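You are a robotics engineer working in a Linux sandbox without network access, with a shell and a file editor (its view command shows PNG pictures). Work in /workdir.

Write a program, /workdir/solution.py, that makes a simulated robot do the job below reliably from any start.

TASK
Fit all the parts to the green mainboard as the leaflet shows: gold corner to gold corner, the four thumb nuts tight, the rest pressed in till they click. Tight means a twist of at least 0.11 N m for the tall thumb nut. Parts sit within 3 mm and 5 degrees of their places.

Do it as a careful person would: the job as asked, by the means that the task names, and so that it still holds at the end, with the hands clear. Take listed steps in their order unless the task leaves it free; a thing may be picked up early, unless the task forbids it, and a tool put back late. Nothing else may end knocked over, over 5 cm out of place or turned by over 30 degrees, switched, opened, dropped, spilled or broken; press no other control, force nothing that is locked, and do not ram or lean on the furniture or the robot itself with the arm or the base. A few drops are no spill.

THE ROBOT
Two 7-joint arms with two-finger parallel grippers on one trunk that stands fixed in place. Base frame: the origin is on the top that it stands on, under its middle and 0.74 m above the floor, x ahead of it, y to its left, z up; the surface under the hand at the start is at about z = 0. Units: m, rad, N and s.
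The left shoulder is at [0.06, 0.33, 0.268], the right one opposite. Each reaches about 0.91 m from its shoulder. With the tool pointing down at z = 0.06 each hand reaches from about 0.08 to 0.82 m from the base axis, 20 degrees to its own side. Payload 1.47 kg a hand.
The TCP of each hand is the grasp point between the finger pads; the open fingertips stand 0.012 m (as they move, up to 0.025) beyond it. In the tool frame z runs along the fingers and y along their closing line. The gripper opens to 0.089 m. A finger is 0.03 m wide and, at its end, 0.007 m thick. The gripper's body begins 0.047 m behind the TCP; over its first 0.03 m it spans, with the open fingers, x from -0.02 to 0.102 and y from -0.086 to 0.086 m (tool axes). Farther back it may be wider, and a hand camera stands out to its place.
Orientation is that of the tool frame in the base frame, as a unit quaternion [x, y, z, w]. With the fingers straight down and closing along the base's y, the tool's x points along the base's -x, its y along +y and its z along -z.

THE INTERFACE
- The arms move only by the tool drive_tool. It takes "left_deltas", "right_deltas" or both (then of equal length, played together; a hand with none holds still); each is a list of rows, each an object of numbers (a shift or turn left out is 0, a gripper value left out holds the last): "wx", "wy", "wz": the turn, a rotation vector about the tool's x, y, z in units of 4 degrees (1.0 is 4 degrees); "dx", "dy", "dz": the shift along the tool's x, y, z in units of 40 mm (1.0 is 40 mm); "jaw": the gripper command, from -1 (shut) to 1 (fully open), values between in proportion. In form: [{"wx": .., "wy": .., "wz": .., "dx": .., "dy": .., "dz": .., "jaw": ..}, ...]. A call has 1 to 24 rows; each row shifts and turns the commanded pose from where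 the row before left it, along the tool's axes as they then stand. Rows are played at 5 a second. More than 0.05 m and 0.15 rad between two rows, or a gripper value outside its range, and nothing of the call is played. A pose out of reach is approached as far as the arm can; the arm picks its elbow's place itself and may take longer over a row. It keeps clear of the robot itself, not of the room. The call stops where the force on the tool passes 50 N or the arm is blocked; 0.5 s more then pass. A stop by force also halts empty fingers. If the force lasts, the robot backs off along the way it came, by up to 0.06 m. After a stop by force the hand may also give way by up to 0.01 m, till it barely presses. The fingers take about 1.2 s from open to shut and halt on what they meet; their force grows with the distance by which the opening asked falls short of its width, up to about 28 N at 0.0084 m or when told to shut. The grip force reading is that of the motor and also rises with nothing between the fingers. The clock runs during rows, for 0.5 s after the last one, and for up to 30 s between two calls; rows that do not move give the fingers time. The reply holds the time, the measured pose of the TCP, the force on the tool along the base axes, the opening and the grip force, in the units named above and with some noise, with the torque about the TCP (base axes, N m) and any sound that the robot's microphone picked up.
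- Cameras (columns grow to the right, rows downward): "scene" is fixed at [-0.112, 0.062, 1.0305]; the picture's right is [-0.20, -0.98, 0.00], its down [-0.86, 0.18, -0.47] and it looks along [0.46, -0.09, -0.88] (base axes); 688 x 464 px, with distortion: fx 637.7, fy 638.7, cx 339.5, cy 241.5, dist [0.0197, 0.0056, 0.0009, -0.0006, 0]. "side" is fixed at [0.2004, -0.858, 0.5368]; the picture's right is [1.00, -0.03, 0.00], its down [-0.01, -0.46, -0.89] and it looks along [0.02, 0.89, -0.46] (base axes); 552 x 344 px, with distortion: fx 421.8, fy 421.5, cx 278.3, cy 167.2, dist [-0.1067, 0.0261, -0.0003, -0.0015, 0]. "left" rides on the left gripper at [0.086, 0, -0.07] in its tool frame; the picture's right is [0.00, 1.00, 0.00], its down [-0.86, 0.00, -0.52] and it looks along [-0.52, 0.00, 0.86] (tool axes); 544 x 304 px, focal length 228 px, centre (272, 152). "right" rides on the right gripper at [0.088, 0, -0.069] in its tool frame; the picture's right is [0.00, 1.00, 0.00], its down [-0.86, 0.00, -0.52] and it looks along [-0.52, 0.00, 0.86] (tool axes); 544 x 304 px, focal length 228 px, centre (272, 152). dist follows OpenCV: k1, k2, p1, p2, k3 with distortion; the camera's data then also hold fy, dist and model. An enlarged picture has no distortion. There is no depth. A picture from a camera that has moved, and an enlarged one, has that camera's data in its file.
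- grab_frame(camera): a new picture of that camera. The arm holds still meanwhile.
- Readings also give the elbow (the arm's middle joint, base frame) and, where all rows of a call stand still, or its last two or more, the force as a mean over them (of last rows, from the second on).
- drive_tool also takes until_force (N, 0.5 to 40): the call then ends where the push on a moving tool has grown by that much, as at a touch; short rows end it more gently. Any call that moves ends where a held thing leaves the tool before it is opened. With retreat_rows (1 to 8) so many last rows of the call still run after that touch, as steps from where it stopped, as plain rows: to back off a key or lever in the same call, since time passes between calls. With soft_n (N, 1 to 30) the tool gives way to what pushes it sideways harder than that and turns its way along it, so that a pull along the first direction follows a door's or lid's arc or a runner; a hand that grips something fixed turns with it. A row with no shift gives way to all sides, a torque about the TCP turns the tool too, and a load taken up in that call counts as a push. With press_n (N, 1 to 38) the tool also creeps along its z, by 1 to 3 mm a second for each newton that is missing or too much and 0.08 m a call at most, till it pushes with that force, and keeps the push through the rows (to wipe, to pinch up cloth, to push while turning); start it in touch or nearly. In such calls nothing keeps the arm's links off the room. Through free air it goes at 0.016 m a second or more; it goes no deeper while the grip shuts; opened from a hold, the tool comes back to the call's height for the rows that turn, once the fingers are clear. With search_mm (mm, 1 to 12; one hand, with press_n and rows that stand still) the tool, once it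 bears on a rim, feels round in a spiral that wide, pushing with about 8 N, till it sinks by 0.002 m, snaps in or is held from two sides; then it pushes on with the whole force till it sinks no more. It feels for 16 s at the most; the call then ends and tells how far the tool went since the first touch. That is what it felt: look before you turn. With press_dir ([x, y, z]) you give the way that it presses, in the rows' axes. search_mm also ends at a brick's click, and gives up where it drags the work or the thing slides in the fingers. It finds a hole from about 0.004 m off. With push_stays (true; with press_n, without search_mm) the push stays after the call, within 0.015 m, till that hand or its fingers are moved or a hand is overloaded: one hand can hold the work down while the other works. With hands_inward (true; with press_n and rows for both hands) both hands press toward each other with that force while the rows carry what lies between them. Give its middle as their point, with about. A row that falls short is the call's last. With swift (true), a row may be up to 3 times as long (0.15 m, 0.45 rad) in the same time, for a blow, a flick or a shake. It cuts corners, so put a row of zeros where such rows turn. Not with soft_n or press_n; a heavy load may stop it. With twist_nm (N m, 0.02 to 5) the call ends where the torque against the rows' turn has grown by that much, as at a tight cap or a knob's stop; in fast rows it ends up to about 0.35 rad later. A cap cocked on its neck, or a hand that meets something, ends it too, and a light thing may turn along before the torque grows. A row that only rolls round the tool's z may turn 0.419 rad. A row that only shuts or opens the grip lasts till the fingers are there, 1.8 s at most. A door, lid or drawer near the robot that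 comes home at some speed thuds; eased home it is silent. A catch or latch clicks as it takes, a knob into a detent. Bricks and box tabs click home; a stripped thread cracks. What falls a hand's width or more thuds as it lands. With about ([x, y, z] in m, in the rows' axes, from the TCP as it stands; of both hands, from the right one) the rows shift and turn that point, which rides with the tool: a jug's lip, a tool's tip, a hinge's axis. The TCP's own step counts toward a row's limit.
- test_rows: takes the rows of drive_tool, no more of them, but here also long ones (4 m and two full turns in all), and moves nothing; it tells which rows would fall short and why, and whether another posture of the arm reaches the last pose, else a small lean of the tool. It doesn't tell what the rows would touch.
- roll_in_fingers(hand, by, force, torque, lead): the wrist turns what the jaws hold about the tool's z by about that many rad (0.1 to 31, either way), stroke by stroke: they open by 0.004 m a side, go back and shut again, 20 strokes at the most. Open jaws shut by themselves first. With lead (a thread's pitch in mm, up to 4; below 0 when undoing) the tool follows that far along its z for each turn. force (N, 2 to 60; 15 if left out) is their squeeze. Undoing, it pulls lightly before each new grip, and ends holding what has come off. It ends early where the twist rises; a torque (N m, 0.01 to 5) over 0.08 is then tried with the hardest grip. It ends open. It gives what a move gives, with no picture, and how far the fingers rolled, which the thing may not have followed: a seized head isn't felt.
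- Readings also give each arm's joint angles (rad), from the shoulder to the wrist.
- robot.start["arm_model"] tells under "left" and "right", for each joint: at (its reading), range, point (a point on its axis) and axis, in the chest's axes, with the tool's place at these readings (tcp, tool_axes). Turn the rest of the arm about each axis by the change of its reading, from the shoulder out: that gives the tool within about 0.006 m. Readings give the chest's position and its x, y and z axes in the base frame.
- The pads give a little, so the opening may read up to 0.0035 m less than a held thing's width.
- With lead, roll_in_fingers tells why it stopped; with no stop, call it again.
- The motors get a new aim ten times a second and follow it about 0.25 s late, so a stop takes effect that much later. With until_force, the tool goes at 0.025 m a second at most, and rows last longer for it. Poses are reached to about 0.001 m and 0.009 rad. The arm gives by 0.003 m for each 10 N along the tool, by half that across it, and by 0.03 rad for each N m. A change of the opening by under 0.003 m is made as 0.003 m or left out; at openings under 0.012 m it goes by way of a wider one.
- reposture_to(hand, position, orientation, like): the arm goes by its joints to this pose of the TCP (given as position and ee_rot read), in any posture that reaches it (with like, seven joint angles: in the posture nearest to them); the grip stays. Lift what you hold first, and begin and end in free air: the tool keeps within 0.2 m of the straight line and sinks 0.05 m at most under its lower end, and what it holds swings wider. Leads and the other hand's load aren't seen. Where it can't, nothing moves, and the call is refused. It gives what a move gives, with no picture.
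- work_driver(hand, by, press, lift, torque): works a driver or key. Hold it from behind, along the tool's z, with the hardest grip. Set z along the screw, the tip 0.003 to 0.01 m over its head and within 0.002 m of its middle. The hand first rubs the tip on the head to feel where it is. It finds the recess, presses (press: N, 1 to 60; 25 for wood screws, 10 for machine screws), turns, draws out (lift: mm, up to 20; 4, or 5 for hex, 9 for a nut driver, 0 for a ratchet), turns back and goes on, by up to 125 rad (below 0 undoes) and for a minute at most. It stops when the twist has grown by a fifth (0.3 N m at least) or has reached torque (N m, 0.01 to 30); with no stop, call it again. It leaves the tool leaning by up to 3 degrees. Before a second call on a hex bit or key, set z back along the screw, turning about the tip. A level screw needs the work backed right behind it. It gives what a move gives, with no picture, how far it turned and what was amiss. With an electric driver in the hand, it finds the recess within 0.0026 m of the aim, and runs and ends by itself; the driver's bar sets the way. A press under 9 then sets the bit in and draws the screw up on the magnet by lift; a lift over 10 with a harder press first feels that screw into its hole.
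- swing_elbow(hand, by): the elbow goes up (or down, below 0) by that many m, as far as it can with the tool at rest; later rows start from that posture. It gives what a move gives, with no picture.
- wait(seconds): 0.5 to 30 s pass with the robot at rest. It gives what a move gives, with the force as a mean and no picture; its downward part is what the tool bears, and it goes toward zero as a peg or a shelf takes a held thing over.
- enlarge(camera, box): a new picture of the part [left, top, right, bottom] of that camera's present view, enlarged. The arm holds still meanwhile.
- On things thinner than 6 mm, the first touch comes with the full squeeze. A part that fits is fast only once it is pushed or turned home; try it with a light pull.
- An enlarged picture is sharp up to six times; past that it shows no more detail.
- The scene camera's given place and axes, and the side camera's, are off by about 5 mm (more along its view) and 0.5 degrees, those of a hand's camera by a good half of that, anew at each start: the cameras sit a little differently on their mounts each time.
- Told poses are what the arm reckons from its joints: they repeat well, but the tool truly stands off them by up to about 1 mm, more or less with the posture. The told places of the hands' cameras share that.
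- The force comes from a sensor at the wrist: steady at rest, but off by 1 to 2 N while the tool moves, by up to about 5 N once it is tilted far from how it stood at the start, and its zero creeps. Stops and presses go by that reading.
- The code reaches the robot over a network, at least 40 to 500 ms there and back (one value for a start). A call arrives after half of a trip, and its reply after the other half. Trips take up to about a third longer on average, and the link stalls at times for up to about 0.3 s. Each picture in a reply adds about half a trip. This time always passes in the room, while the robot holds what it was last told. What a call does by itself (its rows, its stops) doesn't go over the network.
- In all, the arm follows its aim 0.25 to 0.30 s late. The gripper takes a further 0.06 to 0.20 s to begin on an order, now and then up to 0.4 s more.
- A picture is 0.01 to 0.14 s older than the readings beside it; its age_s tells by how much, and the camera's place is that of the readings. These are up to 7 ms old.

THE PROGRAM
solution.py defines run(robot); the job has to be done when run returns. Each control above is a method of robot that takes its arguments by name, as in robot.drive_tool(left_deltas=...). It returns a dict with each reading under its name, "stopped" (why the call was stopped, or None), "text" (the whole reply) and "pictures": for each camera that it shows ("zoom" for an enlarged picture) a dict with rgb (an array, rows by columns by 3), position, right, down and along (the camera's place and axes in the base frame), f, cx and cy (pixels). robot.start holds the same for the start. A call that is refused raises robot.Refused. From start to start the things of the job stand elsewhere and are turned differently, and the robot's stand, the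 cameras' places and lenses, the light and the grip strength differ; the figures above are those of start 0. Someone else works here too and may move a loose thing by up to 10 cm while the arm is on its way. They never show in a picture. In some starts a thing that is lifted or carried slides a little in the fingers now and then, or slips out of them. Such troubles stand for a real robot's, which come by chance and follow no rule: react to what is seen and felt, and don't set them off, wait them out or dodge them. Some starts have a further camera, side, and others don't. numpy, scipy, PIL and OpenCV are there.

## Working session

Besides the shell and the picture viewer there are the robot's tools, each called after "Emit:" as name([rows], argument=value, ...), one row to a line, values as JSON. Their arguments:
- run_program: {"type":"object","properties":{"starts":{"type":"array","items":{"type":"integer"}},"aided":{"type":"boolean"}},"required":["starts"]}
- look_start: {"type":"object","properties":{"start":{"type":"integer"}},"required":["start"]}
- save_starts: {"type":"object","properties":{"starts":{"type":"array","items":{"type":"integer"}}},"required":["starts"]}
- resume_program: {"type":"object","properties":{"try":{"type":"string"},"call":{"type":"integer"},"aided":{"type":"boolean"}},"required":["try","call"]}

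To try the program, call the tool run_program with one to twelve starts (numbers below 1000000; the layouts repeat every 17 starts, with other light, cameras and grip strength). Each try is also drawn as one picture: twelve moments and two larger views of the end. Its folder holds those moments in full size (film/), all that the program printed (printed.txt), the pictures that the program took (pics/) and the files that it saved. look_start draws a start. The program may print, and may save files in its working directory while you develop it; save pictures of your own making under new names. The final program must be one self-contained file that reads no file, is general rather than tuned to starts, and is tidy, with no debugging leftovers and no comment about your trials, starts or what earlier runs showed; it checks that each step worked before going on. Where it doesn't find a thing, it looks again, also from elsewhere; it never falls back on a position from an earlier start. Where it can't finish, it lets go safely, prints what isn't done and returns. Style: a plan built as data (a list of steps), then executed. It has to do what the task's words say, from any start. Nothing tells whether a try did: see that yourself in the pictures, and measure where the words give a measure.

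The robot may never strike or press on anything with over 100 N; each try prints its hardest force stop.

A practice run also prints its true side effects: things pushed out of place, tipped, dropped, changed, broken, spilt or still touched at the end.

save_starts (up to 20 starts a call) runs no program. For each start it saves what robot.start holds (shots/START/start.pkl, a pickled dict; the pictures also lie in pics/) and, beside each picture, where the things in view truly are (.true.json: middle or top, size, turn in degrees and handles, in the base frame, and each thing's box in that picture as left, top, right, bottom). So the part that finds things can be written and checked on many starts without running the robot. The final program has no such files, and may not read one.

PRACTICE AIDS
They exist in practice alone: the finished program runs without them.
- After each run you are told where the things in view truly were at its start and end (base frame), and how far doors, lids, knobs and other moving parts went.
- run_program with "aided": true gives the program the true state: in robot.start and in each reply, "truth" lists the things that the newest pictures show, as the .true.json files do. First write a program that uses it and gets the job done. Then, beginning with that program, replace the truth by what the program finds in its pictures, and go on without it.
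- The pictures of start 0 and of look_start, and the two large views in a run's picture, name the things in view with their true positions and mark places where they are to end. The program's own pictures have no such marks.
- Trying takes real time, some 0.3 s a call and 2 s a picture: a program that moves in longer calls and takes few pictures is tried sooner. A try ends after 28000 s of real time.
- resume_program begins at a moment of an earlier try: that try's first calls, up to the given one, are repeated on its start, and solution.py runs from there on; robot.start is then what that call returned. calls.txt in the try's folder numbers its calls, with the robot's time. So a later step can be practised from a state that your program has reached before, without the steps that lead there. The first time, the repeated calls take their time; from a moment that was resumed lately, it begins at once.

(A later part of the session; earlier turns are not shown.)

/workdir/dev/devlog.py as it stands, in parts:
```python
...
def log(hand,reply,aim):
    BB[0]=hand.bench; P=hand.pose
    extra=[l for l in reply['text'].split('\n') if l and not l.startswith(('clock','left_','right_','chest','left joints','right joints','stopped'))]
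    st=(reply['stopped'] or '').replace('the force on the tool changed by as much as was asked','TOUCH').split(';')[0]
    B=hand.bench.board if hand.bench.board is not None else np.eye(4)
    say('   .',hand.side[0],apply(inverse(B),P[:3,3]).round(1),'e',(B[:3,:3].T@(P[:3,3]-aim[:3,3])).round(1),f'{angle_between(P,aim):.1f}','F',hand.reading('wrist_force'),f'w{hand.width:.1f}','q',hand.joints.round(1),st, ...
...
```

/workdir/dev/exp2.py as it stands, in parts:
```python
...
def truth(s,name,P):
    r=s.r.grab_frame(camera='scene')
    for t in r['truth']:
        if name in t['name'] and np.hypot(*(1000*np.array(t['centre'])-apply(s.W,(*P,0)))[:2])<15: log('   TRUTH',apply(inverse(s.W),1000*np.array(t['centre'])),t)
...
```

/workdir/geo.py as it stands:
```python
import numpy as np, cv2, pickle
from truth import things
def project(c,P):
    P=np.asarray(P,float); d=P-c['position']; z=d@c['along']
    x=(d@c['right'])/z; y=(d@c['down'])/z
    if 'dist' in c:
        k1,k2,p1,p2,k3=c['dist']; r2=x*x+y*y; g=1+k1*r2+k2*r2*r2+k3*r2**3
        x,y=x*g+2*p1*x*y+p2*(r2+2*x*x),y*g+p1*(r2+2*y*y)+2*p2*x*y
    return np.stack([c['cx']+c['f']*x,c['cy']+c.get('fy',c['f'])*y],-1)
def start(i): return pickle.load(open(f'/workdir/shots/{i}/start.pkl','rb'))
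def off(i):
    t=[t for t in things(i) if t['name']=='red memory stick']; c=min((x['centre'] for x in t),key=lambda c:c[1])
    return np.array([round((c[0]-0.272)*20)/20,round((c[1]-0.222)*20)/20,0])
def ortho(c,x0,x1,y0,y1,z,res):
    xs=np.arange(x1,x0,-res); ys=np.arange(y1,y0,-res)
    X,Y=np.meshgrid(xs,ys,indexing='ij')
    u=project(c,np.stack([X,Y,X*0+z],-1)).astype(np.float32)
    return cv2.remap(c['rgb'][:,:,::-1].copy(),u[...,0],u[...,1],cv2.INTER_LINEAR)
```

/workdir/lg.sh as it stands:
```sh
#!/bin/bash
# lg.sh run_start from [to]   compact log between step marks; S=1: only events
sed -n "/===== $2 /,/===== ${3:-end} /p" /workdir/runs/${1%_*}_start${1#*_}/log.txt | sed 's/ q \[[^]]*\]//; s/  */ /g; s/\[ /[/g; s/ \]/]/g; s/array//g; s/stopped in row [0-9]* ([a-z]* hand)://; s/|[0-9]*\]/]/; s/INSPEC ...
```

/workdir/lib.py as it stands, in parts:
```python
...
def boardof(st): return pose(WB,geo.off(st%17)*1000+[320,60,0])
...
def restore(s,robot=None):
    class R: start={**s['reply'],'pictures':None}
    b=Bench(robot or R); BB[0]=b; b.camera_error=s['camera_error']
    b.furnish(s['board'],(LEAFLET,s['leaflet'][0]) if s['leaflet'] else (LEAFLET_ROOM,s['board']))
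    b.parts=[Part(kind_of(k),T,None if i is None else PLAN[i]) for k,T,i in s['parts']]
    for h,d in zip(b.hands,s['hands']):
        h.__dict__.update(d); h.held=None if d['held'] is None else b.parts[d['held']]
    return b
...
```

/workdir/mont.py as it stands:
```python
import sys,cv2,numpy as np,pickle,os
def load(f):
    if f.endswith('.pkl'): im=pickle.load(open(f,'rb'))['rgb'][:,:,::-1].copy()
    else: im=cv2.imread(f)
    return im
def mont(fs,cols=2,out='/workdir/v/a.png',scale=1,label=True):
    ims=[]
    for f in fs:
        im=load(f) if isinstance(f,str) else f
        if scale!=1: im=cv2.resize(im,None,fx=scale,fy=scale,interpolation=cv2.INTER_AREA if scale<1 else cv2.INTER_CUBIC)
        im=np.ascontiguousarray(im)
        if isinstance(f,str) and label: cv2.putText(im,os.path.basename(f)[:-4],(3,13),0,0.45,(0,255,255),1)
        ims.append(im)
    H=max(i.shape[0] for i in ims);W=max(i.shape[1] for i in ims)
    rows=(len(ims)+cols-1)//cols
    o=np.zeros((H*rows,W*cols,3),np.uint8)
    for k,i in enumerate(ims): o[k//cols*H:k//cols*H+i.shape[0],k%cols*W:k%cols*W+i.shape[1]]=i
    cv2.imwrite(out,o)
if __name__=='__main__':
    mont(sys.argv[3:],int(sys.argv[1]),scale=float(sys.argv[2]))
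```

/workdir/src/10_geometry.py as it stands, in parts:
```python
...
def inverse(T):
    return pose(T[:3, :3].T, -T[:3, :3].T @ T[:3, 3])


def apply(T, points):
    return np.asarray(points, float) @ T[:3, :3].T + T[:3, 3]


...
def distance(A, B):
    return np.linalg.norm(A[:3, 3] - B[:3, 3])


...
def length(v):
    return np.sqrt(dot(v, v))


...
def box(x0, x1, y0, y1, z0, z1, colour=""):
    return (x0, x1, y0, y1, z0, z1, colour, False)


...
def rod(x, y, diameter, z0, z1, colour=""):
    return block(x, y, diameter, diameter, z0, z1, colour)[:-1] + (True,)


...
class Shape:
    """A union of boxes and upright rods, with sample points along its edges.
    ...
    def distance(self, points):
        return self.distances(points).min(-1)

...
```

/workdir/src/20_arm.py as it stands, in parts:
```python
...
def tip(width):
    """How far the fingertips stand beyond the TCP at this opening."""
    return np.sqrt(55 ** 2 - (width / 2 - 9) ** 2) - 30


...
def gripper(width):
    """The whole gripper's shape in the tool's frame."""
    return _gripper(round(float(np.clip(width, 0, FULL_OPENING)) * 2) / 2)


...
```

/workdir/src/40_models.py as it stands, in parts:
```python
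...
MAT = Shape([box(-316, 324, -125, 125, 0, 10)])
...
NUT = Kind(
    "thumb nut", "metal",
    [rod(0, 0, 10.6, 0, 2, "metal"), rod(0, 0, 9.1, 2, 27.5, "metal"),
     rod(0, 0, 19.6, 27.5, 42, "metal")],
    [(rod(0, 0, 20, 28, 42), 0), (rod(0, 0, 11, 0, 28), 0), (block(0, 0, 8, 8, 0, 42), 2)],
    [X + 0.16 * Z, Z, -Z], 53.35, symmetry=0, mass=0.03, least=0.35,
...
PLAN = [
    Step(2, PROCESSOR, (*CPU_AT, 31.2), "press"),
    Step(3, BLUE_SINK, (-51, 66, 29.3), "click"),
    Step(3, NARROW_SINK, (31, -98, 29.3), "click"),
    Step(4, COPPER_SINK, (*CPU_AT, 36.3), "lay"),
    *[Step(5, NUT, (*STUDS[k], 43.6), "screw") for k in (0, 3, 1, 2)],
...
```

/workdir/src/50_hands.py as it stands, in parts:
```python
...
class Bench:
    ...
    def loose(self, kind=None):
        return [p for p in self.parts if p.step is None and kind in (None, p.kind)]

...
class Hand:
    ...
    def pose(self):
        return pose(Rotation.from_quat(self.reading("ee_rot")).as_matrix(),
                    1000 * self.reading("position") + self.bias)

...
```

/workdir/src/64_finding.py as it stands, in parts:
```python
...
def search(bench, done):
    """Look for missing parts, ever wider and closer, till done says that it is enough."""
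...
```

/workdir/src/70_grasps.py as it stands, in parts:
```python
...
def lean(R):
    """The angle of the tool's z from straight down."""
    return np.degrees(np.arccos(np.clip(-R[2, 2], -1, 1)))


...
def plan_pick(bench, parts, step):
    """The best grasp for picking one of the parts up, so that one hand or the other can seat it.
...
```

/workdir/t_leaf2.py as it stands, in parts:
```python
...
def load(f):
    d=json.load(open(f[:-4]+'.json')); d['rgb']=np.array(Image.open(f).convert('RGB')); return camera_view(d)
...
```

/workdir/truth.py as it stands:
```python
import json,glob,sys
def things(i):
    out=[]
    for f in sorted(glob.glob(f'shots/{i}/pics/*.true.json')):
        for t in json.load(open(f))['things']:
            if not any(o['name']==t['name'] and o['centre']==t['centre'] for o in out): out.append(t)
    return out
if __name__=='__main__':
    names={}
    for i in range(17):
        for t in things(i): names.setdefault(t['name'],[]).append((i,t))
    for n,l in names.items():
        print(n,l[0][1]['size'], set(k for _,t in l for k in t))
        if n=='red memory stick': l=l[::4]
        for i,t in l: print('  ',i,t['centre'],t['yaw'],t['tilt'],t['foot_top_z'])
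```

```bash
cd /workdir; cp -r src src_bak_028; cat > t_fl.py <<'E'
exec(open('lib.py').read())
d='runs/028_start110'
s=pickle.load(open(sorted(glob.glob(d+'/078_*.pkl'))[0],'rb'))['state']
for extra in ([],[(170,27)],[(172,24),(164,32)]):
    KEEP_OUT = Shape([rod(0, 0, 144, 0, 110), box(-160, 20, -22, 22, 118, 700)]+[rod(60, y, D, 0, H) for y in (-330, 330) for D,H in [(154,215)]+extra])
    for misses in (0,1,2):
        b=restore(s); part=b.loose(NUT)[0]; part.misses=misses; b.rng=np.random.default_rng(misses)
        t=time.process_time(); g=plan_pick(b,[part],PLAN[7])
        if g is None: print(extra,misses,'None',f'{time.process_time()-t:.0f}s'); continue
        T=part.pose@g.G; P=apply(T,gripper(g.openings[0]).wire); r=length(P[:,:2]-[60,-330])
        fl=np.hypot(np.maximum(r-64,0),np.maximum(P[:,2]-14,0)); col=np.hypot(np.maximum(r-53,0),np.maximum(P[:,2]-190,0))
        print(extra,misses,g.hand.side,f'c{g.cost:.1f}',[type(x).__name__ for x in g.sites],f'tilt {lean(T):.0f}/{lean(g.G):.0f}',g.span,g.openings,apply(g.G,[0,0,tip(g.span)]),f'flange {fl.min():.1f} col {col.min():.1f} {time.process_time()-t:.0f}s')
print(part.pose.round(2), length(apply(part.pose,[[0,0,0],[0,0,42]])[:,:2]-[60,-330]))
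E
python t_fl.py
```

```text
[] 0 right c9.1 ['Site', 'Sharing'] tilt 55/135 11.0 [18.0, 21.0] [ 7.44 -1.99 19.6 ] flange 18.3 col 25.8 6s
[] 1 right c9.4 ['Site', 'Sharing'] tilt 55/135 11.0 [18.0, 21.0] [ 7.44 -1.99 19.6 ] flange 18.3 col 25.8 2s
[] 2 right c10.0 ['Site', 'Sharing'] tilt 55/135 11.0 [18.0, 21.0] [ 7.44 -1.99 19.6 ] flange 18.3 col 25.8 4s
[(170, 27)] 0 None 3s
[(170, 27)] 1 None 1s
[(170, 27)] 2 None 2s
[(172, 24), (164, 32)] 0 None 2s
[(172, 24), (164, 32)] 1 None 2s
[(172, 24), (164, 32)] 2 None 2s
[[  -0.02   -0.98   -0.18  151.71]
 [   0.17    0.17   -0.97 -282.5 ]
 [   0.99   -0.05    0.16    5.58]
 [   0.      0.      0.      1.  ]] [103.28  84.41]
```

```bash
cd /workdir; W=150 ./lg.sh 028_110 7 12 | sed -n '/^\[97[0-9]\]/,$p' | head -40; for d in runs/*_start{8,25,42,59,76,93,110}; do [ -f $d/printed.txt ] && echo "$d: $(grep -c 'get round the thumb' $d/printed.txt) $(grep -c 'cannot get at' $d/printed.txt) $(tail -1 $d/printed.txt | cut -c1-80)"; done
```

```text
[972]  l [275.8 -167.4 33.4] F [-1.7 0.8 -0.6] w17.9 left hand out of reach, approached as far as the arm can: row 14 (row 14: the arm would meet the 
[973]  l [270.9 -165.5 37.5] F [-1.7 0.2 -0.7] w17.9 
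[974]  l [270.9 -165.5 37.5] F [-1.7 0.2 -0.7] w0.0 
[975]  l [270.9 -165.5 37.4] F [-1.7 0.3 -0.7] w17.9 
[977]  l [225.6 -157 69.3] F [-1.7 0.7 -0.4] w17.9 
[977] SETBACK the fingers did not get round the thumb nut 158
[980]  l [59.4 74.6 314.4] F [-1.9 0.6 -0.7] w17.9 
[982]  l [-412.1 19.7 380.1] F [0 1.1 -0.1] w17.9 
[984]  r [308.1 -129.2 119.1] F [-0.3 0.8 -1.6] w17.9 
[986]  r [192.9 -171.7 159.8] F [0.7 -0.5 -1.2] w17.9 
[986] PIN thumb nut -> 0.56 [289 -172.2 4.3] r[100.4 18 121]
[989]  r [273.5 -148.7 119.2] F [0 -0.3 -1.4] w17.9 
[989] PIN thumb nut -> 0.52 [289 -172.2 4.5] r[101.7 16.8 121.9]
[994]  r [278.1 -108.7 103.4] F [-0.3 0.1 -1.4] w17.9 
[994] PIN thumb nut -> 0.51 [288.6 -172.2 4.9] r[105 13 124.6]
[994] PICK right c11.7 ['Site', 'Sharing'] tilt 56/135 11.0 [15.0, 21.0] [7.44 1.99 14]
[1000]  r [278 -109 103.4] F [-0.4 0.2 -1.3] w14.8 
[1004]  r [311.8 -45.7 181.5] F [0.7 -0.8 -1] w14.8 
[1004] OFF GOAL [0.19 -0.01 -0.19 0 0 -0.01 -0.01]
[1005]  r [235.7 -165.2 60.3] F [1 -0.8 -1] w14.8 
[1005] CONFIRM 0.53 [0.53 0.99 1] [-0.27 0.26 0.11]
[1009]  r [280.6 -170.4 29.9] F [0.5 -0.5 -1] w14.8 
[1011]  r [280.6 -170.8 29.1] F [0.4 -0.6 -0.9] w10.6 
[1012]  r [280.4 -170.4 31.7] F [0.5 -0.5 -1.3] w10.6 
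[1014]  r [256 -167.2 48.4] F [0.8 -0.7 -1.4] w10.6 
[1014] TAKE c0.7 tilt 0 20.0 [0 -2 29.4]
[1016]  l [-412 19.6 379.9] F [-0.4 0.8 0.1] w30.0 
[1016] MEET 4.1 [247.4 -63.1 142.6] r[-10.6 -68.4 -0.1]
[1020]  r [213.4 -58.5 82.5] F [0 0.1 -1.7] w10.6 
[1022]  r [260.4 -54.7 163.5] F [-0.2 1.8 -0.2] w10.6 
[1024]  l [-36.1 64.7 309.5] F [-1.2 0.8 -0.4] w30.0 
[1026]  l [146.5 -48.7 181.6] F [-1.5 0.7 -0.6] w30.0 
[1026] OFF GOAL [-0.2 0 0.2 -0 0 -0 -0.01]
[1026] INSP 0.56 0.57 [-0.08 -0.23 -2.21] [0.55 -1.81 -0.55] [250.3 -62.8 143.8] r[-9.6 -70.1 0.8] 165
[1029]  l [165.3 -54.2 174.2] F [-1.5 0.7 -0.7] w30.0 
[1029] INSP 0.57 0.56 [-0.39 -0.06 0.26] [-1.01 0.59 0.96] [249.9 -63.2 143.5] r[-10.9 -69.9 -0.1] 167
[1032]  l [198 -57.1 162.1] F [-1.3 0.6 -0.7] w30.0 
[1033]  l [197.9 -57.4 161.6] F [-1.8 1.1 -0.4] w19.8 
[1034]  r [260.4 -54.5 163.7] F [0.1 2.2 -0.2] w20.9 
[1037]  r [311.9 -46.5 182.2] F [0.2 2.3 -0.3] w20.9 
runs/019_start8: 0 0 failed [14] clock 718.9 cpu 86
runs/011_start25: 0 0 clock 51.0 cpu 2.846095344
runs/014_start42: 0 0 clock 191.6 cpu 61.593698449 18
runs/021_start59: 8 0 failed [7] clock 2339.6 cpu 227 MB 364
runs/022_start59: 0 0 
runs/024_start93: 0 10 failed [17] clock 2022.4 cpu 332 MB 405
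runs/026_start110: 7 0 all parts are fitted
runs/028_start110: 11 0 failed [] clock 1391.3 cpu 293 MB 417
```

```bash
cd /workdir; python - <<'E'
import glob,json,re,os
import numpy as np
# true nut places relative to the columns over all saved starts
res={}
for f in glob.glob('shots/*/pics/*scene.true.json')+glob.glob('shots/*/*scene.true.json'):
    st=int(f.split('/')[1]); d=json.load(open(f))
    things=d if isinstance(d,list) else d.get('things',d)
    for t in things:
        p=t.get('middle') or t.get('top') or t.get('position')
        if p is None: continue
        r=min(np.hypot(p[0]*1000-60,p[1]*1000-y) for y in(-330,330)); r0=np.hypot(p[0]*1000,p[1]*1000)
        if r<135 or r0<120: res.setdefault((st%17,t.get('name')),[]).append((st,round(r),round(r0)))
for k in sorted(res): print(k,sorted(res[k]))
print(len(glob.glob('shots/*')))
E
cat geo.py | head -30
```

```text
17
import numpy as np, cv2, pickle
from truth import things
def project(c,P):
    P=np.asarray(P,float); d=P-c['position']; z=d@c['along']
    x=(d@c['right'])/z; y=(d@c['down'])/z
    if 'dist' in c:
        k1,k2,p1,p2,k3=c['dist']; r2=x*x+y*y; g=1+k1*r2+k2*r2*r2+k3*r2**3
        x,y=x*g+2*p1*x*y+p2*(r2+2*x*x),y*g+p1*(r2+2*y*y)+2*p2*x*y
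    return np.stack([c['cx']+c['f']*x,c['cy']+c.get('fy',c['f'])*y],-1)
def start(i): return pickle.load(open(f'/workdir/shots/{i}/start.pkl','rb'))
def off(i):
    t=[t for t in things(i) if t['name']=='red memory stick']; c=min((x['centre'] for x in t),key=lambda c:c[1])
    return np.array([round((c[0]-0.272)*20)/20,round((c[1]-0.222)*20)/20,0])
def ortho(c,x0,x1,y0,y1,z,res):
    xs=np.arange(x1,x0,-res); ys=np.arange(y1,y0,-res)
    X,Y=np.meshgrid(xs,ys,indexing='ij')
    u=project(c,np.stack([X,Y,X*0+z],-1)).astype(np.float32)
    return cv2.remap(c['rgb'][:,:,::-1].copy(),u[...,0],u[...,1],cv2.INTER_LINEAR)
```

```bash
cd /workdir; cat > t_meet2.py <<'E'
exec(open('lib.py').read())
import re
d='runs/028_start110'
L=open(d+'/log.txt').read().split('\n')
S=[pickle.load(open(g,'rb'))['state'] for g in sorted(glob.glob(d+'/[0-9]*_*.pkl'))[75:170]]
for i,l in enumerate(L):
    if not l.startswith('[') : continue
    clock=float(l[1:].split('|')[0])
    if not ('would meet' in l or l.startswith('[1009|')): continue
    m=re.search(r'\. ([lr]) \[([^\]]*)\] e \[([^\]]*)\].* w([\d.]+) q \[([^\]]*)\]',l)
    side='left' if m[1]=='l' else 'right'; p=np.array(m[2].split(),float); w=float(m[4]); e=np.array(m[3].split(),float)
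    best=[s for s in S if s['reply']['clock']<=clock][-1]
    b=restore(best); h=b.hands[side=='right']; out=[]
    for pp in (p,p-e):
        T=h.pose.copy(); T[:3,3]=apply(b.board,pp)-h.bias
        for sh in (gripper(w),gripper(0),gripper(40)):
            P=apply(T,sh.wire); r=length(P[:,:2]-[60,-330])
            fl=np.hypot(np.maximum(r-64,0),np.maximum(P[:,2]-14,0)); col=np.hypot(np.maximum(r-53,0),np.maximum(P[:,2]-190,0))
            out.append(f'{fl.min():.1f}/{col.min():.1f}')
    print(int(clock),side[0],w,'at',*out[:3],' aim',*out[3:],'y',T[:3,1].round(2),'z',T[:3,2].round(2),'bias',h.bias.round(1))
E
python t_meet2.py; grep -n '^\[100[59]|' runs/028_start110/log.txt | cut -c1-250
```

```text
422 l 17.9 at 22.3/29.0 29.5/37.0 15.7/20.3  aim 17.9/25.6 25.4/33.4 10.7/16.8 y [-0.98  0.1   0.19] z [-0.19 -0.81 -0.56] bias [-0.4  0.2 -0.1]
462 r 14.4 at 21.8/27.8 27.8/34.4 13.8/17.5  aim 18.6/25.8 24.8/32.3 10.0/15.3 y [-0.99  0.09  0.08] z [-0.12 -0.8  -0.59] bias [ 0.4 -0.2 -0. ]
506 l 17.9 at 22.1/28.7 29.3/36.8 15.4/20.0  aim 18.7/26.3 26.2/34.1 11.5/17.3 y [-0.98  0.09  0.15] z [-0.16 -0.81 -0.56] bias [-0.4  0.2 -0.1]
547 r 17.9 at 22.7/29.2 29.8/37.3 16.4/20.7  aim 17.8/25.6 25.2/33.3 10.8/16.7 y [-0.98  0.11  0.19] z [-0.19 -0.81 -0.55] bias [ 0.4 -0.2 -0. ]
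651 l 17.9 at 23.3/29.4 30.4/37.5 16.8/20.7  aim 17.4/24.9 24.9/32.7 10.2/16.0 y [-0.98  0.1   0.17] z [-0.18 -0.8  -0.57] bias [-0.4  0.2 -0.1]
691 l 17.9 at 22.3/28.4 29.5/36.6 15.8/19.7  aim 18.7/26.0 26.2/33.9 11.6/17.1 y [-0.98  0.09  0.16] z [-0.17 -0.8  -0.58] bias [-0.4  0.2 -0.1]
734 l 14.8 at 22.9/28.8 29.0/35.7 15.1/18.8  aim 18.6/25.9 24.9/32.5 10.3/15.5 y [-0.99  0.1   0.12] z [-0.15 -0.78 -0.61] bias [-0.4  0.2 -0.1]
779 l 17.9 at 22.1/28.9 29.1/36.7 15.8/20.1  aim 18.4/26.1 25.7/33.9 11.6/17.4 y [-0.97  0.1   0.24] z [-0.23 -0.78 -0.58] bias [-0.4  0.2 -0.1]
892 l 17.9 at 22.4/28.9 29.7/37.0 15.7/20.2  aim 18.5/26.0 26.0/33.8 11.3/17.0 y [-0.98  0.09  0.15] z [-0.16 -0.81 -0.57] bias [-0.4  0.2 -0.1]
930 l 17.9 at 23.1/29.6 30.2/37.4 16.7/20.8  aim 18.1/25.6 25.6/33.5 11.2/16.9 y [-0.97  0.1   0.21] z [-0.21 -0.78 -0.59] bias [-0.4  0.2 -0.1]
972 l 17.9 at 22.6/28.8 29.9/37.0 15.9/20.1  aim 17.9/25.4 25.5/33.2 10.7/16.3 y [-0.99  0.09  0.13] z [-0.15 -0.81 -0.57] bias [-0.4  0.2 -0.1]
1009 r 14.8 at 18.0/25.2 24.3/31.8 9.2/14.7  aim 17.6/25.1 23.9/31.7 8.8/14.6 y [-1.    0.07  0.05] z [-0.09 -0.82 -0.57] bias [ 0.4 -0.2 -0. ]
648:[1005|243]    . r [ 235.7 -165.2   60.3] e [0.2 0.3 0.2] 0.2 F [ 1.  -0.8 -1. ] w14.8 q [-0.3  0.7  1.4  2.6 -0.7  1.6 -2.8]  
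649:[1005|244] CONFIRM 0.53 [0.53 0.99 1.  ] [-0.27  0.26  0.11]
650:[1009|244]    . r [ 280.6 -170.4   29.9] e [0.3 0.3 0.9] 0.2 F [ 0.5 -0.5 -1. ] w14.8 q [-0.3  0.7  1.3  2.7 -0.8  1.6 -2.8]  
```

```bash
cd /workdir; sed -i 's/for extra in .*/for extra in ([(160,24)],[(162,24)],[(164,24)],[(166,22)],[(168,20)]):/; s/for misses in (0,1,2)/for misses in (0,2)/' t_fl.py; python t_fl.py | grep -v '^ \['
```

```text
[(160, 24)] 0 right c9.2 ['Site', 'Sharing'] tilt 55/135 11.0 [18.0, 21.0] [ 8.5  -2.28 16.8 ] flange 20.3 col 27.4 5s
[(160, 24)] 2 right c10.1 ['Site', 'Sharing'] tilt 55/135 11.0 [18.0, 21.0] [ 8.5  -2.28 16.8 ] flange 20.3 col 27.4 4s
[(162, 24)] 0 right c9.5 ['Site', 'Sharing'] tilt 55/135 11.0 [18.0, 21.0] [ 8.5  -2.28 16.8 ] flange 20.3 col 27.4 2s
[(162, 24)] 2 right c10.3 ['Site', 'Sharing'] tilt 55/135 11.0 [18.0, 21.0] [ 8.5  -2.28 16.8 ] flange 20.3 col 27.4 4s
[(164, 24)] 0 right c9.8 ['Site', 'Sharing'] tilt 55/135 11.0 [18.0, 21.0] [ 8.5  -2.28 14.  ] flange 21.8 col 28.8 2s
[(164, 24)] 2 right c10.6 ['Site', 'Sharing'] tilt 55/135 11.0 [18.0, 21.0] [ 8.5  -2.28 14.  ] flange 21.8 col 28.8 2s
[(166, 22)] 0 right c9.9 ['Site', 'Sharing'] tilt 55/135 11.0 [18.0, 21.0] [ 8.5  -2.28 14.  ] flange 21.8 col 28.8 1s
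[(166, 22)] 2 right c10.8 ['Site', 'Sharing'] tilt 55/135 11.0 [18.0, 21.0] [ 8.5  -2.28 14.  ] flange 21.8 col 28.8 1s
[(168, 20)] 0 right c10.2 ['Site', 'Sharing'] tilt 55/135 11.0 [18.0, 21.0] [ 8.5  -2.28 14.  ] flange 21.8 col 28.8 1s
[(168, 20)] 2 right c11.1 ['Site', 'Sharing'] tilt 55/135 11.0 [18.0, 21.0] [ 8.5  -2.28 14.  ] flange 21.8 col 28.8 1s
[[  -0.02   -0.98   -0.18  151.71]
```

```bash
cd /workdir; grep -h "out of reach" runs/02[345]*/log.txt runs/028*/log.txt | sed 's/.*out of reach[^(]*(row [0-9]*: //' | cut -c1-50 | sed 's/short by.*//' | sort | uniq -c; for r in 111 114; do echo "== $r"; S=1 W=110 ./lg.sh 028_$r 3 12 | grep -e SETBACK -e CHANGE -e '=====' -e 'PIN thumb' -e 'SIGHT thumb nut 0.[3-9]' | uniq | awk '!(/PIN/ && $5>0.45)' | head -70; done
```

```text
      4 the arm would meet the other arm; 
     11 the arm would meet the robot's body; 
== 111
[93] ===== 3 clock 92.8 pic 22 call 45
[110] PIN thumb nut -> 0.46 [269.2 -61.3 19.8] r[-88.7 -40.8 -59.8]
[165] ===== 4 clock 164.9 pic 33 call 88
[184] PIN thumb nut -> 0.27 [280.9 -136.8 30.3] r[-77.9 -52.8 -89.1]
[190] PIN thumb nut -> 0.25 [285 -153.2 24.8] r[-85.8 29.3 -1]
[190] SETBACK the thumb nut is not where it was seen 37
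[212] SIGHT thumb nut 0.31 [306.1 -86.1 22.5] r[57.4 -80.5 53.4]
[220] SIGHT thumb nut 0.35 [-373.3 -334.7 7] r[-115.4 7.4 -127.5]
[229] SIGHT thumb nut 0.34 [406.4 -322.8 5.3] r[-25.6 -72.5 -42.1]
[238] SIGHT thumb nut 0.34 [-268.3 -312.2 7.9] r[-86.4 -52.4 -95.6]
[238] SIGHT thumb nut 0.34 [-345.3 -336.4 6] r[-8.1 -81.6 -1]
[259] PIN thumb nut -> 0.52 [196.9 -157.6 4.4] r[64.1 -65.5 86.9]
[266] PIN thumb nut -> 0.50 [196.8 -157.1 3.6] r[74 -38.8 59]
[266] PIN thumb nut -> 0.48 [260.6 -137.1 4.7] r[-55.5 -82.3 109.9]
[321] ===== 5 clock 321.4 pic 60 call 171
[341] PIN thumb nut -> 0.23 [-352.5 -348.2 7.7] r[-15.4 -91.8 10.9]
[345] PIN thumb nut -> 0.18 [-383.9 -352.1 11.7] r[15.1 96.7 36.5]
[345] SETBACK the thumb nut is not where it was seen 64
[353] SIGHT thumb nut 0.35 [-426.6 -345.9 7.6] r[119.6 1.9 130.1]
[360] CHANGE thumb nut 0.21 5.77 1.00 [-613.5 -226.2 6] r[0 -0 89.8]
[360] CHANGE thumb nut 0.05 11.77 1.00 [675.2 -184.5 138] r[0 -0 89.8]
[360] SIGHT thumb nut 0.31 [305.8 -85.9 22.6] r[57.1 -81.3 54.8]
[368] SIGHT thumb nut 0.35 [-373.1 -333.7 7.8] r[-117.3 9 -125.8]
[379] SIGHT thumb nut 0.31 [408.4 -321.5 5.4] r[-23 -77.8 -32.9]
[390] SIGHT thumb nut 0.40 [-287.5 -327.7 5.1] r[-70.8 -39.4 -85.7]
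[402] PIN thumb nut -> 0.50 [269 -64.5 19.8] r[-83.1 -41.8 -61.7]
[410] PIN thumb nut -> 0.52 [269.3 -62.8 19.7] r[-85.7 -52.1 -70.3]
[485] ===== 6 clock 484.6 pic 91 call 261
[507] PIN thumb nut -> 0.22 [-262.5 -283.4 22.4] r[27 -72.6 -11.1]
[513] PIN thumb nut -> 0.18 [-295 -289.3 22.1] r[4.8 94.3 22]
[513] SETBACK the thumb nut is not where it was seen 95
[526] CHANGE thumb nut 0.20 5.47 1.00 [-612.4 -228.6 6] r[0 -0 89.8]
[526] CHANGE thumb nut 0.05 11.46 1.00 [675.4 -189.5 138] r[0 -0 89.8]
[526] SIGHT thumb nut 0.31 [305.6 -86 22.5] r[59.1 -79.1 52.9]
[545] SIGHT thumb nut 0.33 [394.6 -322.5 5.4] r[-39 -70.4 -42.7]
[554] SIGHT thumb nut 0.33 [394.6 -322.5 5.4] r[-39 -70.4 -42.7]
[571] PIN thumb nut -> 0.23 [372.3 -306.5 7.8] r[-83.3 -30.3 -125.4]
[575] PIN thumb nut -> 0.23 [376.8 -296.7 2] r[42.9 -5.8 -15.3]
[575] SETBACK the thumb nut is not where it was seen 111
[589] SIGHT thumb nut 0.36 [367.9 -281.9 0.8] r[10.3 4.4 134.7]
[592] CHANGE thumb nut 0.28 1.99 1.00 [-628.8 -275.1 42] r[0 -0 89.8]
[592] CHANGE thumb nut 0.24 0.22 1.00 [420.1 21.6 102] r[0 -0 89.8]
[592] CHANGE thumb nut 0.09 0.08 1.00 [526.5 12.3 138] r[0 -0 89.8]
[592] CHANGE thumb nut 0.44 0.37 1.00 [414.6 -22.6 6] r[0 -0 89.8]
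[592] CHANGE thumb nut 0.23 0.21 1.00 [529.2 -31.3 138] r[0 -0 89.8]
[592] CHANGE thumb nut 0.09 0.09 1.00 [600.7 -5.7 138] r[0 -0 89.8]
[592] CHANGE thumb nut 0.46 0.37 1.00 [202.9 -144.1 6] r[0 -0 89.8]
[592] CHANGE thumb nut 0.17 0.17 1.00 [602.8 -35.5 138] r[0 -0 89.8]
[592] CHANGE thumb nut 0.09 12.29 1.00 [653.7 -148.5 138] r[0 -0 89.8]
[592] CHANGE thumb nut 0.40 0.27 0.90 [326.9 -375.4 6] r[0 -0 89.8]
[592] SIGHT thumb nut 0.31 [305.8 -86.1 21.9] r[56.5 -80.3 54.9]
[599] SIGHT thumb nut 0.33 [-372.9 -335.2 8.4] r[122.6 9.5 130.1]
[618] SIGHT thumb nut 0.33 [-372.9 -335.2 8.4] r[122.6 9.5 130.1]
[636] PIN thumb nut -> 0.23 [-383.3 -347.6 8.2] r[96.8 17.4 123]
[639] PIN thumb nut -> 0.14 [-373.5 -351.9 5.5] r[-36.8 -45.3 -147.8]
[639] SETBACK the thumb nut is not where it was seen 127
[654] SIGHT thumb nut 0.42 [-225.4 -266.7 8.2] r[61.5 -68.9 63.3]
[663] PIN thumb nut -> 0.27 [-243.4 -284.5 22.3] r[-68 -67 -61]
[671] PIN thumb nut -> 0.17 [-265.4 -255 1.9] r[41.9 43 23]
[671] SETBACK the thumb nut is not where it was seen 131
[691] CHANGE thumb nut 0.50 1.94 1.00 [-628.7 -273.4 42] r[0 -0 89.8]
[691] CHANGE thumb nut 0.05 11.51 1.00 [676.3 -189.4 138] r[0 -0 89.8]
[691] SIGHT thumb nut 0.30 [305.8 -86 22.8] r[57.5 -81.2 54.3]
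[706] SIGHT thumb nut 0.32 [298.2 -131 5.9] r[45.4 -73 55.3]
[715] SIGHT thumb nut 0.31 [-269.1 -312.6 7.1] r[-86 -48.4 -94.9]
[715] SIGHT thumb nut 0.32 [298.2 -131 5.9] r[45.4 -73 55.3]
[744] PIN thumb nut -> 0.55 [259.8 -137.5 5.9] r[14.4 -83.1 42.2]
[752] PIN thumb nut -> 0.53 [260.1 -137.8 5.5] r[0.4 -87.5 58.4]
[752] PIN thumb nut -> 0.35 [281.9 -152.2 20.6] r[-72.9 -85.3 -101.1]
[825] ===== 7 clock 824.9 pic 158 call 425
== 114
[105] ===== 3 clock 105.0 pic 22 call 48
[177] ===== 4 clock 176.7 pic 33 call 91
[201] PIN thumb nut -> 0.60 [313.5 -16.1 19.9] r[28.4 -88.3 46.1]
[210] PIN thumb nut -> 0.47 [313.4 -16.2 20.3] r[28 -90.9 48.8]
[219] PIN thumb nut -> 0.51 [313.4 -16.1 20.2] r[19.5 -94.7 56.7]
[219] PIN thumb nut -> 0.52 [318.6 -39.3 16.4] r[112.8 -29.4 89.9]
[274] ===== 5 clock 274.0 pic 45 call 137
[296] PIN thumb nut -> 0.60 [241.5 -134.8 4.2] r[39.1 -72.6 53.4]
[302] PIN thumb nut -> 0.56 [241.4 -134.6 5.3] r[30.1 -80.6 65.9]
[348] ===== 6 clock 348.3 pic 56 call 178
[371] PIN thumb nut -> 0.20 [370.4 -300.3 3.4] r[-72.8 13 -140.9]
[376] PIN thumb nut -> 0.24 [402.4 -286.4 3.2] r[90.3 -28.7 -90.7]
[376] SETBACK the thumb nut is not where it was seen 60
[386] SIGHT thumb nut 0.34 [399.5 -286.5 5.2] r[0.5 -72.5 -1.5]
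[389] CHANGE thumb nut 0.09 9.60 1.00 [830.4 0.4 134] r[-0 0 89.8]
[389] CHANGE thumb nut 0.31 0.28 1.00 [401.5 -1 98] r[-0 0 89.8]
[389] CHANGE thumb nut 0.58 0.82 1.00 [396.4 -19 6] r[-0 0 89.8]
[389] CHANGE thumb nut 0.79 0.48 1.00 [346.7 -247.9 22] r[-0 0 89.8]
[389] CHANGE thumb nut 0.17 0.10 1.00 [361.7 -259.3 70] r[-0 0 89.8]
[389] CHANGE thumb nut 0.50 0.27 1.00 [413.8 -339.9 6] r[-0 0 89.8]
[389] CHANGE thumb nut 0.15 0.19 0.52 [307.8 -370.8 6] r[-0 0 89.8]
[389] CHANGE thumb nut 0.49 0.35 1.00 [229.2 -360.3 6] r[-0 0 89.8]
[407] PIN thumb nut -> 0.57 [318.7 -39.3 17.7] r[113.8 -50.4 99.5]
[411] PIN thumb nut -> 0.57 [318.7 -39.3 17.4] r[114.2 -38.8 94.3]
[490] ===== 7 clock 489.5 pic 76 call 241
[506] PIN thumb nut -> 0.23 [378.4 -242.3 25.2] r[38.5 -101.6 26.6]
[518] PIN thumb nut -> 0.32 [360.4 -253.1 43.1] r[121.6 129 -6]
[526] PIN thumb nut -> 0.24 [350.9 -249.4 52.1] r[104.8 -143.1 -2.4]
[526] SETBACK the thumb nut is not where it was seen 81
[536] SIGHT thumb nut 0.38 [434.5 -312.4 5.3] r[-20.8 -76.2 -18.6]
[546] PIN thumb nut -> 0.29 [410.6 -274.9 10.6] r[41.5 -50.7 53.4]
[550] PIN thumb nut -> 0.24 [419.2 -279.6 16.4] r[51.7 -70.3 9.8]
[550] SETBACK the thumb nut is not where it was seen 85
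[564] SIGHT thumb nut 0.34 [349.4 -286.5 5.3] r[102.2 -21.9 134.5]
[567] CHANGE thumb nut 0.09 9.46 1.00 [829.4 -1.7 134] r[-0 0 89.8]
[567] CHANGE thumb nut 0.14 0.12 1.00 [404.1 -22.3 6] r[-0 0 89.8]
[567] CHANGE thumb nut 0.15 0.09 1.00 [361 -258.8 70] r[-0 0 89.8]
[567] CHANGE thumb nut 0.68 0.37 1.00 [421 -338.2 6] r[-0 0 89.8]
[567] CHANGE thumb nut 0.24 0.21 0.75 [309.5 -369.6 6] r[-0 0 89.8]
[567] CHANGE thumb nut 0.50 0.37 1.00 [232.9 -362.1 6] r[-0 0 89.8]
[575] PIN thumb nut -> 0.14 [376 -309.1 8.7] r[77.4 -24.3 130.6]
[579] PIN thumb nut -> 0.13 [377 -301.7 5.1] r[91.6 -50.4 128.4]
[579] SETBACK the thumb nut is not where it was seen 90
[593] SIGHT thumb nut 0.38 [255.5 -433.2 6.5] r[-62.8 -66.4 -75]
[596] CHANGE thumb nut 0.09 9.38 1.00 [832.7 -0.8 134] r[-0 0 89.8]
[596] CHANGE thumb nut 0.08 0.07 1.00 [430.8 -0.3 90] r[-0 0 89.8]
[596] CHANGE thumb nut 0.07 0.07 1.00 [353.8 8.5 102] r[-0 0 89.8]
[596] CHANGE thumb nut 0.18 0.16 1.00 [407.9 -19.8 6] r[-0 0 89.8]
[596] CHANGE thumb nut 0.16 0.10 1.00 [361.8 -259.5 70] r[-0 0 89.8]
[596] CHANGE thumb nut 0.19 0.10 1.00 [404.2 -341.3 6] r[-0 0 89.8]
[596] CHANGE thumb nut 0.15 0.16 0.60 [307.8 -368.4 6] r[-0 0 89.8]
[596] CHANGE thumb nut 0.31 0.23 1.00 [226.8 -359.4 6] r[-0 0 89.8]
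[596] SIGHT thumb nut 0.44 [273.9 38.9 17.2] r[94.4 -27.1 105.5]
[596] SIGHT thumb nut 0.32 [97.4 -166.1 8.3] r[109.2 -23.5 115.4]
[609] SIGHT thumb nut 0.32 [377.6 -288.9 7.4] r[89.6 -43.9 96.1]
[629] SIGHT thumb nut 0.55 [130.6 -189.2 5.7] r[-23.6 -77.7 -21.1]
[636] PIN thumb nut -> 0.56 [128.9 -191 4.6] r[-38 -70 0.2]
[639] PIN thumb nut -> 0.55 [129.8 -191 5.5] r[-20.1 -79.7 -22.1]
[727] ===== 12 clock 726.9 pic 117 call 358
```

```bash
cd /workdir; grep -n -e '^MAT' -e '^PARTS_ROOM' -e '^TRAY' -e '^UNSEEN' -A1 src/40_models.py; cat truth.py | head -20; cat > t_away.py <<'E'
exec(open('lib.py').read())
import re
for st in range(17):
    B=boardof(st); out=[]
    for t in truth.things(st):
        if any(k in t['name'] for k in ('nut','module','key','beeper','card','stick','sink','processor')) and 'centre' in t:
            p=apply(inverse(B),np.array(t['centre'])*1000); a=float(MAT.distance(p*[1,1,0]+5*Z))
            if a>20: out.append(f"{t['name'][-8:]} {p[:2].round()} {a:.0f}")
    print(st,out)
# hand-confirmed places in logs
A=[]
for f in glob.glob('runs/02[3458]*/log.txt'):
    for m in re.finditer(r'PIN ([a-z ]+) \[[^]]*\] -> (0\.\d+) \[([^]]*)\]',open(f).read()):
        p=np.array(m[3].split(),float); a=float(MAT.distance(p*[1,1,0]+5*Z))
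        if float(m[2])>0.45 and a>70: A.append((round(a),f[5:-8],m[1],p.round().tolist()))
print(sorted({(a//10*10,f,k) for a,f,k,_ in A})[-14:])
E
python t_away.py
```

```text
49:MAT = Shape([box(-316, 324, -125, 125, 0, 10)])
50:TRAY = Shape([box(-129.5, 132.5, -120, 120, 10, 26)])
51-PEDESTAL = Shape([block(-289.9, -79.7, 22, 22, 10, 22)])
--
75:PARTS_ROOM = Shape([box(-400, 400, -200, 200, 0, 60)])
76:UNSEEN = Shape([box(x, 1000, y, 1000, 0, top) for x, y, top in (
77-    (140, -900, 150), (460, -900, 300), (690, -900, 1200), (-900, 580, 1200))])
import json,glob,sys
def things(i):
    out=[]
    for f in sorted(glob.glob(f'shots/{i}/pics/*.true.json')):
        for t in json.load(open(f))['things']:
            if not any(o['name']==t['name'] and o['centre']==t['centre'] for o in out): out.append(t)
    return out
if __name__=='__main__':
    names={}
    for i in range(17):
        for t in things(i): names.setdefault(t['name'],[]).append((i,t))
    for n,l in names.items():
        print(n,l[0][1]['size'], set(k for _,t in l for k in t))
        if n=='red memory stick': l=l[::4]
        for i,t in l: print('  ',i,t['centre'],t['yaw'],t['tilt'],t['foot_top_z'])
0 ['eat sink [ 274. -156.] 31', 'humb nut [  67. -157.] 32']
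1 ['humb nut [ 135. -153.] 28', 'humb nut [ 262. -173.] 48', 'humb nut [ 309. -167.] 42']
2 ['humb nut [ 177. -173.] 48', 'humb nut [ 215. -158.] 33']
3 ['humb nut [  50. -168.] 43', 'humb nut [ 171. -149.] 24', 'humb nut [ 134. -152.] 27']
4 ['humb nut [ 243. -148.] 23', 'humb nut [ 345. -159.] 40', 'humb nut [ 112. -171.] 46', 'humb nut [ 193. -170.] 45']
5 ['humb nut [ 302. -153.] 28']
6 ['eat sink [ 250. -169.] 44', 'humb nut [  83. -175.] 50']
7 ['humb nut [ 230. -157.] 32', 'humb nut [ 125. -152.] 27']
8 ['humb nut [ 310. -174.] 49', 'humb nut [  64. -181.] 56', 'humb nut [  16. -156.] 31']
9 ['humb nut [ 245. -149.] 24', 'humb nut [ 201. -178.] 53']
10 ['humb nut [ 242. -153.] 28', 'humb nut [ 301. -161.] 36', 'ork card [-227.  160.] 35']
11 ['humb nut [ 305. -186.] 61', 'humb nut [ 123. -180.] 55']
12 ['humb nut [ 112. -181.] 56', 'humb nut [ 232. -153.] 28']
13 ['eat sink [ 305. -174.] 49', 'humb nut [352. -75.] 28', 'humb nut [ 157. -178.] 53']
14 ['humb nut [ 147. -154.] 29', 'humb nut [ 331. -159.] 35']
15 ['humb nut [ 178. -159.] 34']
16 ['humb nut [ 145. -177.] 52', 'humb nut [ 190. -174.] 49', 'humb nut [ 250. -163.] 38']
[(70, '024_start93', 'security module'), (70, '028_start117', 'security module'), (80, '023_start75', 'beeper'), (80, '023_start75', 'thumb nut'), (90, '025_start107', 'blue heat sink'), (140, '025_start106', 'beeper')]
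```

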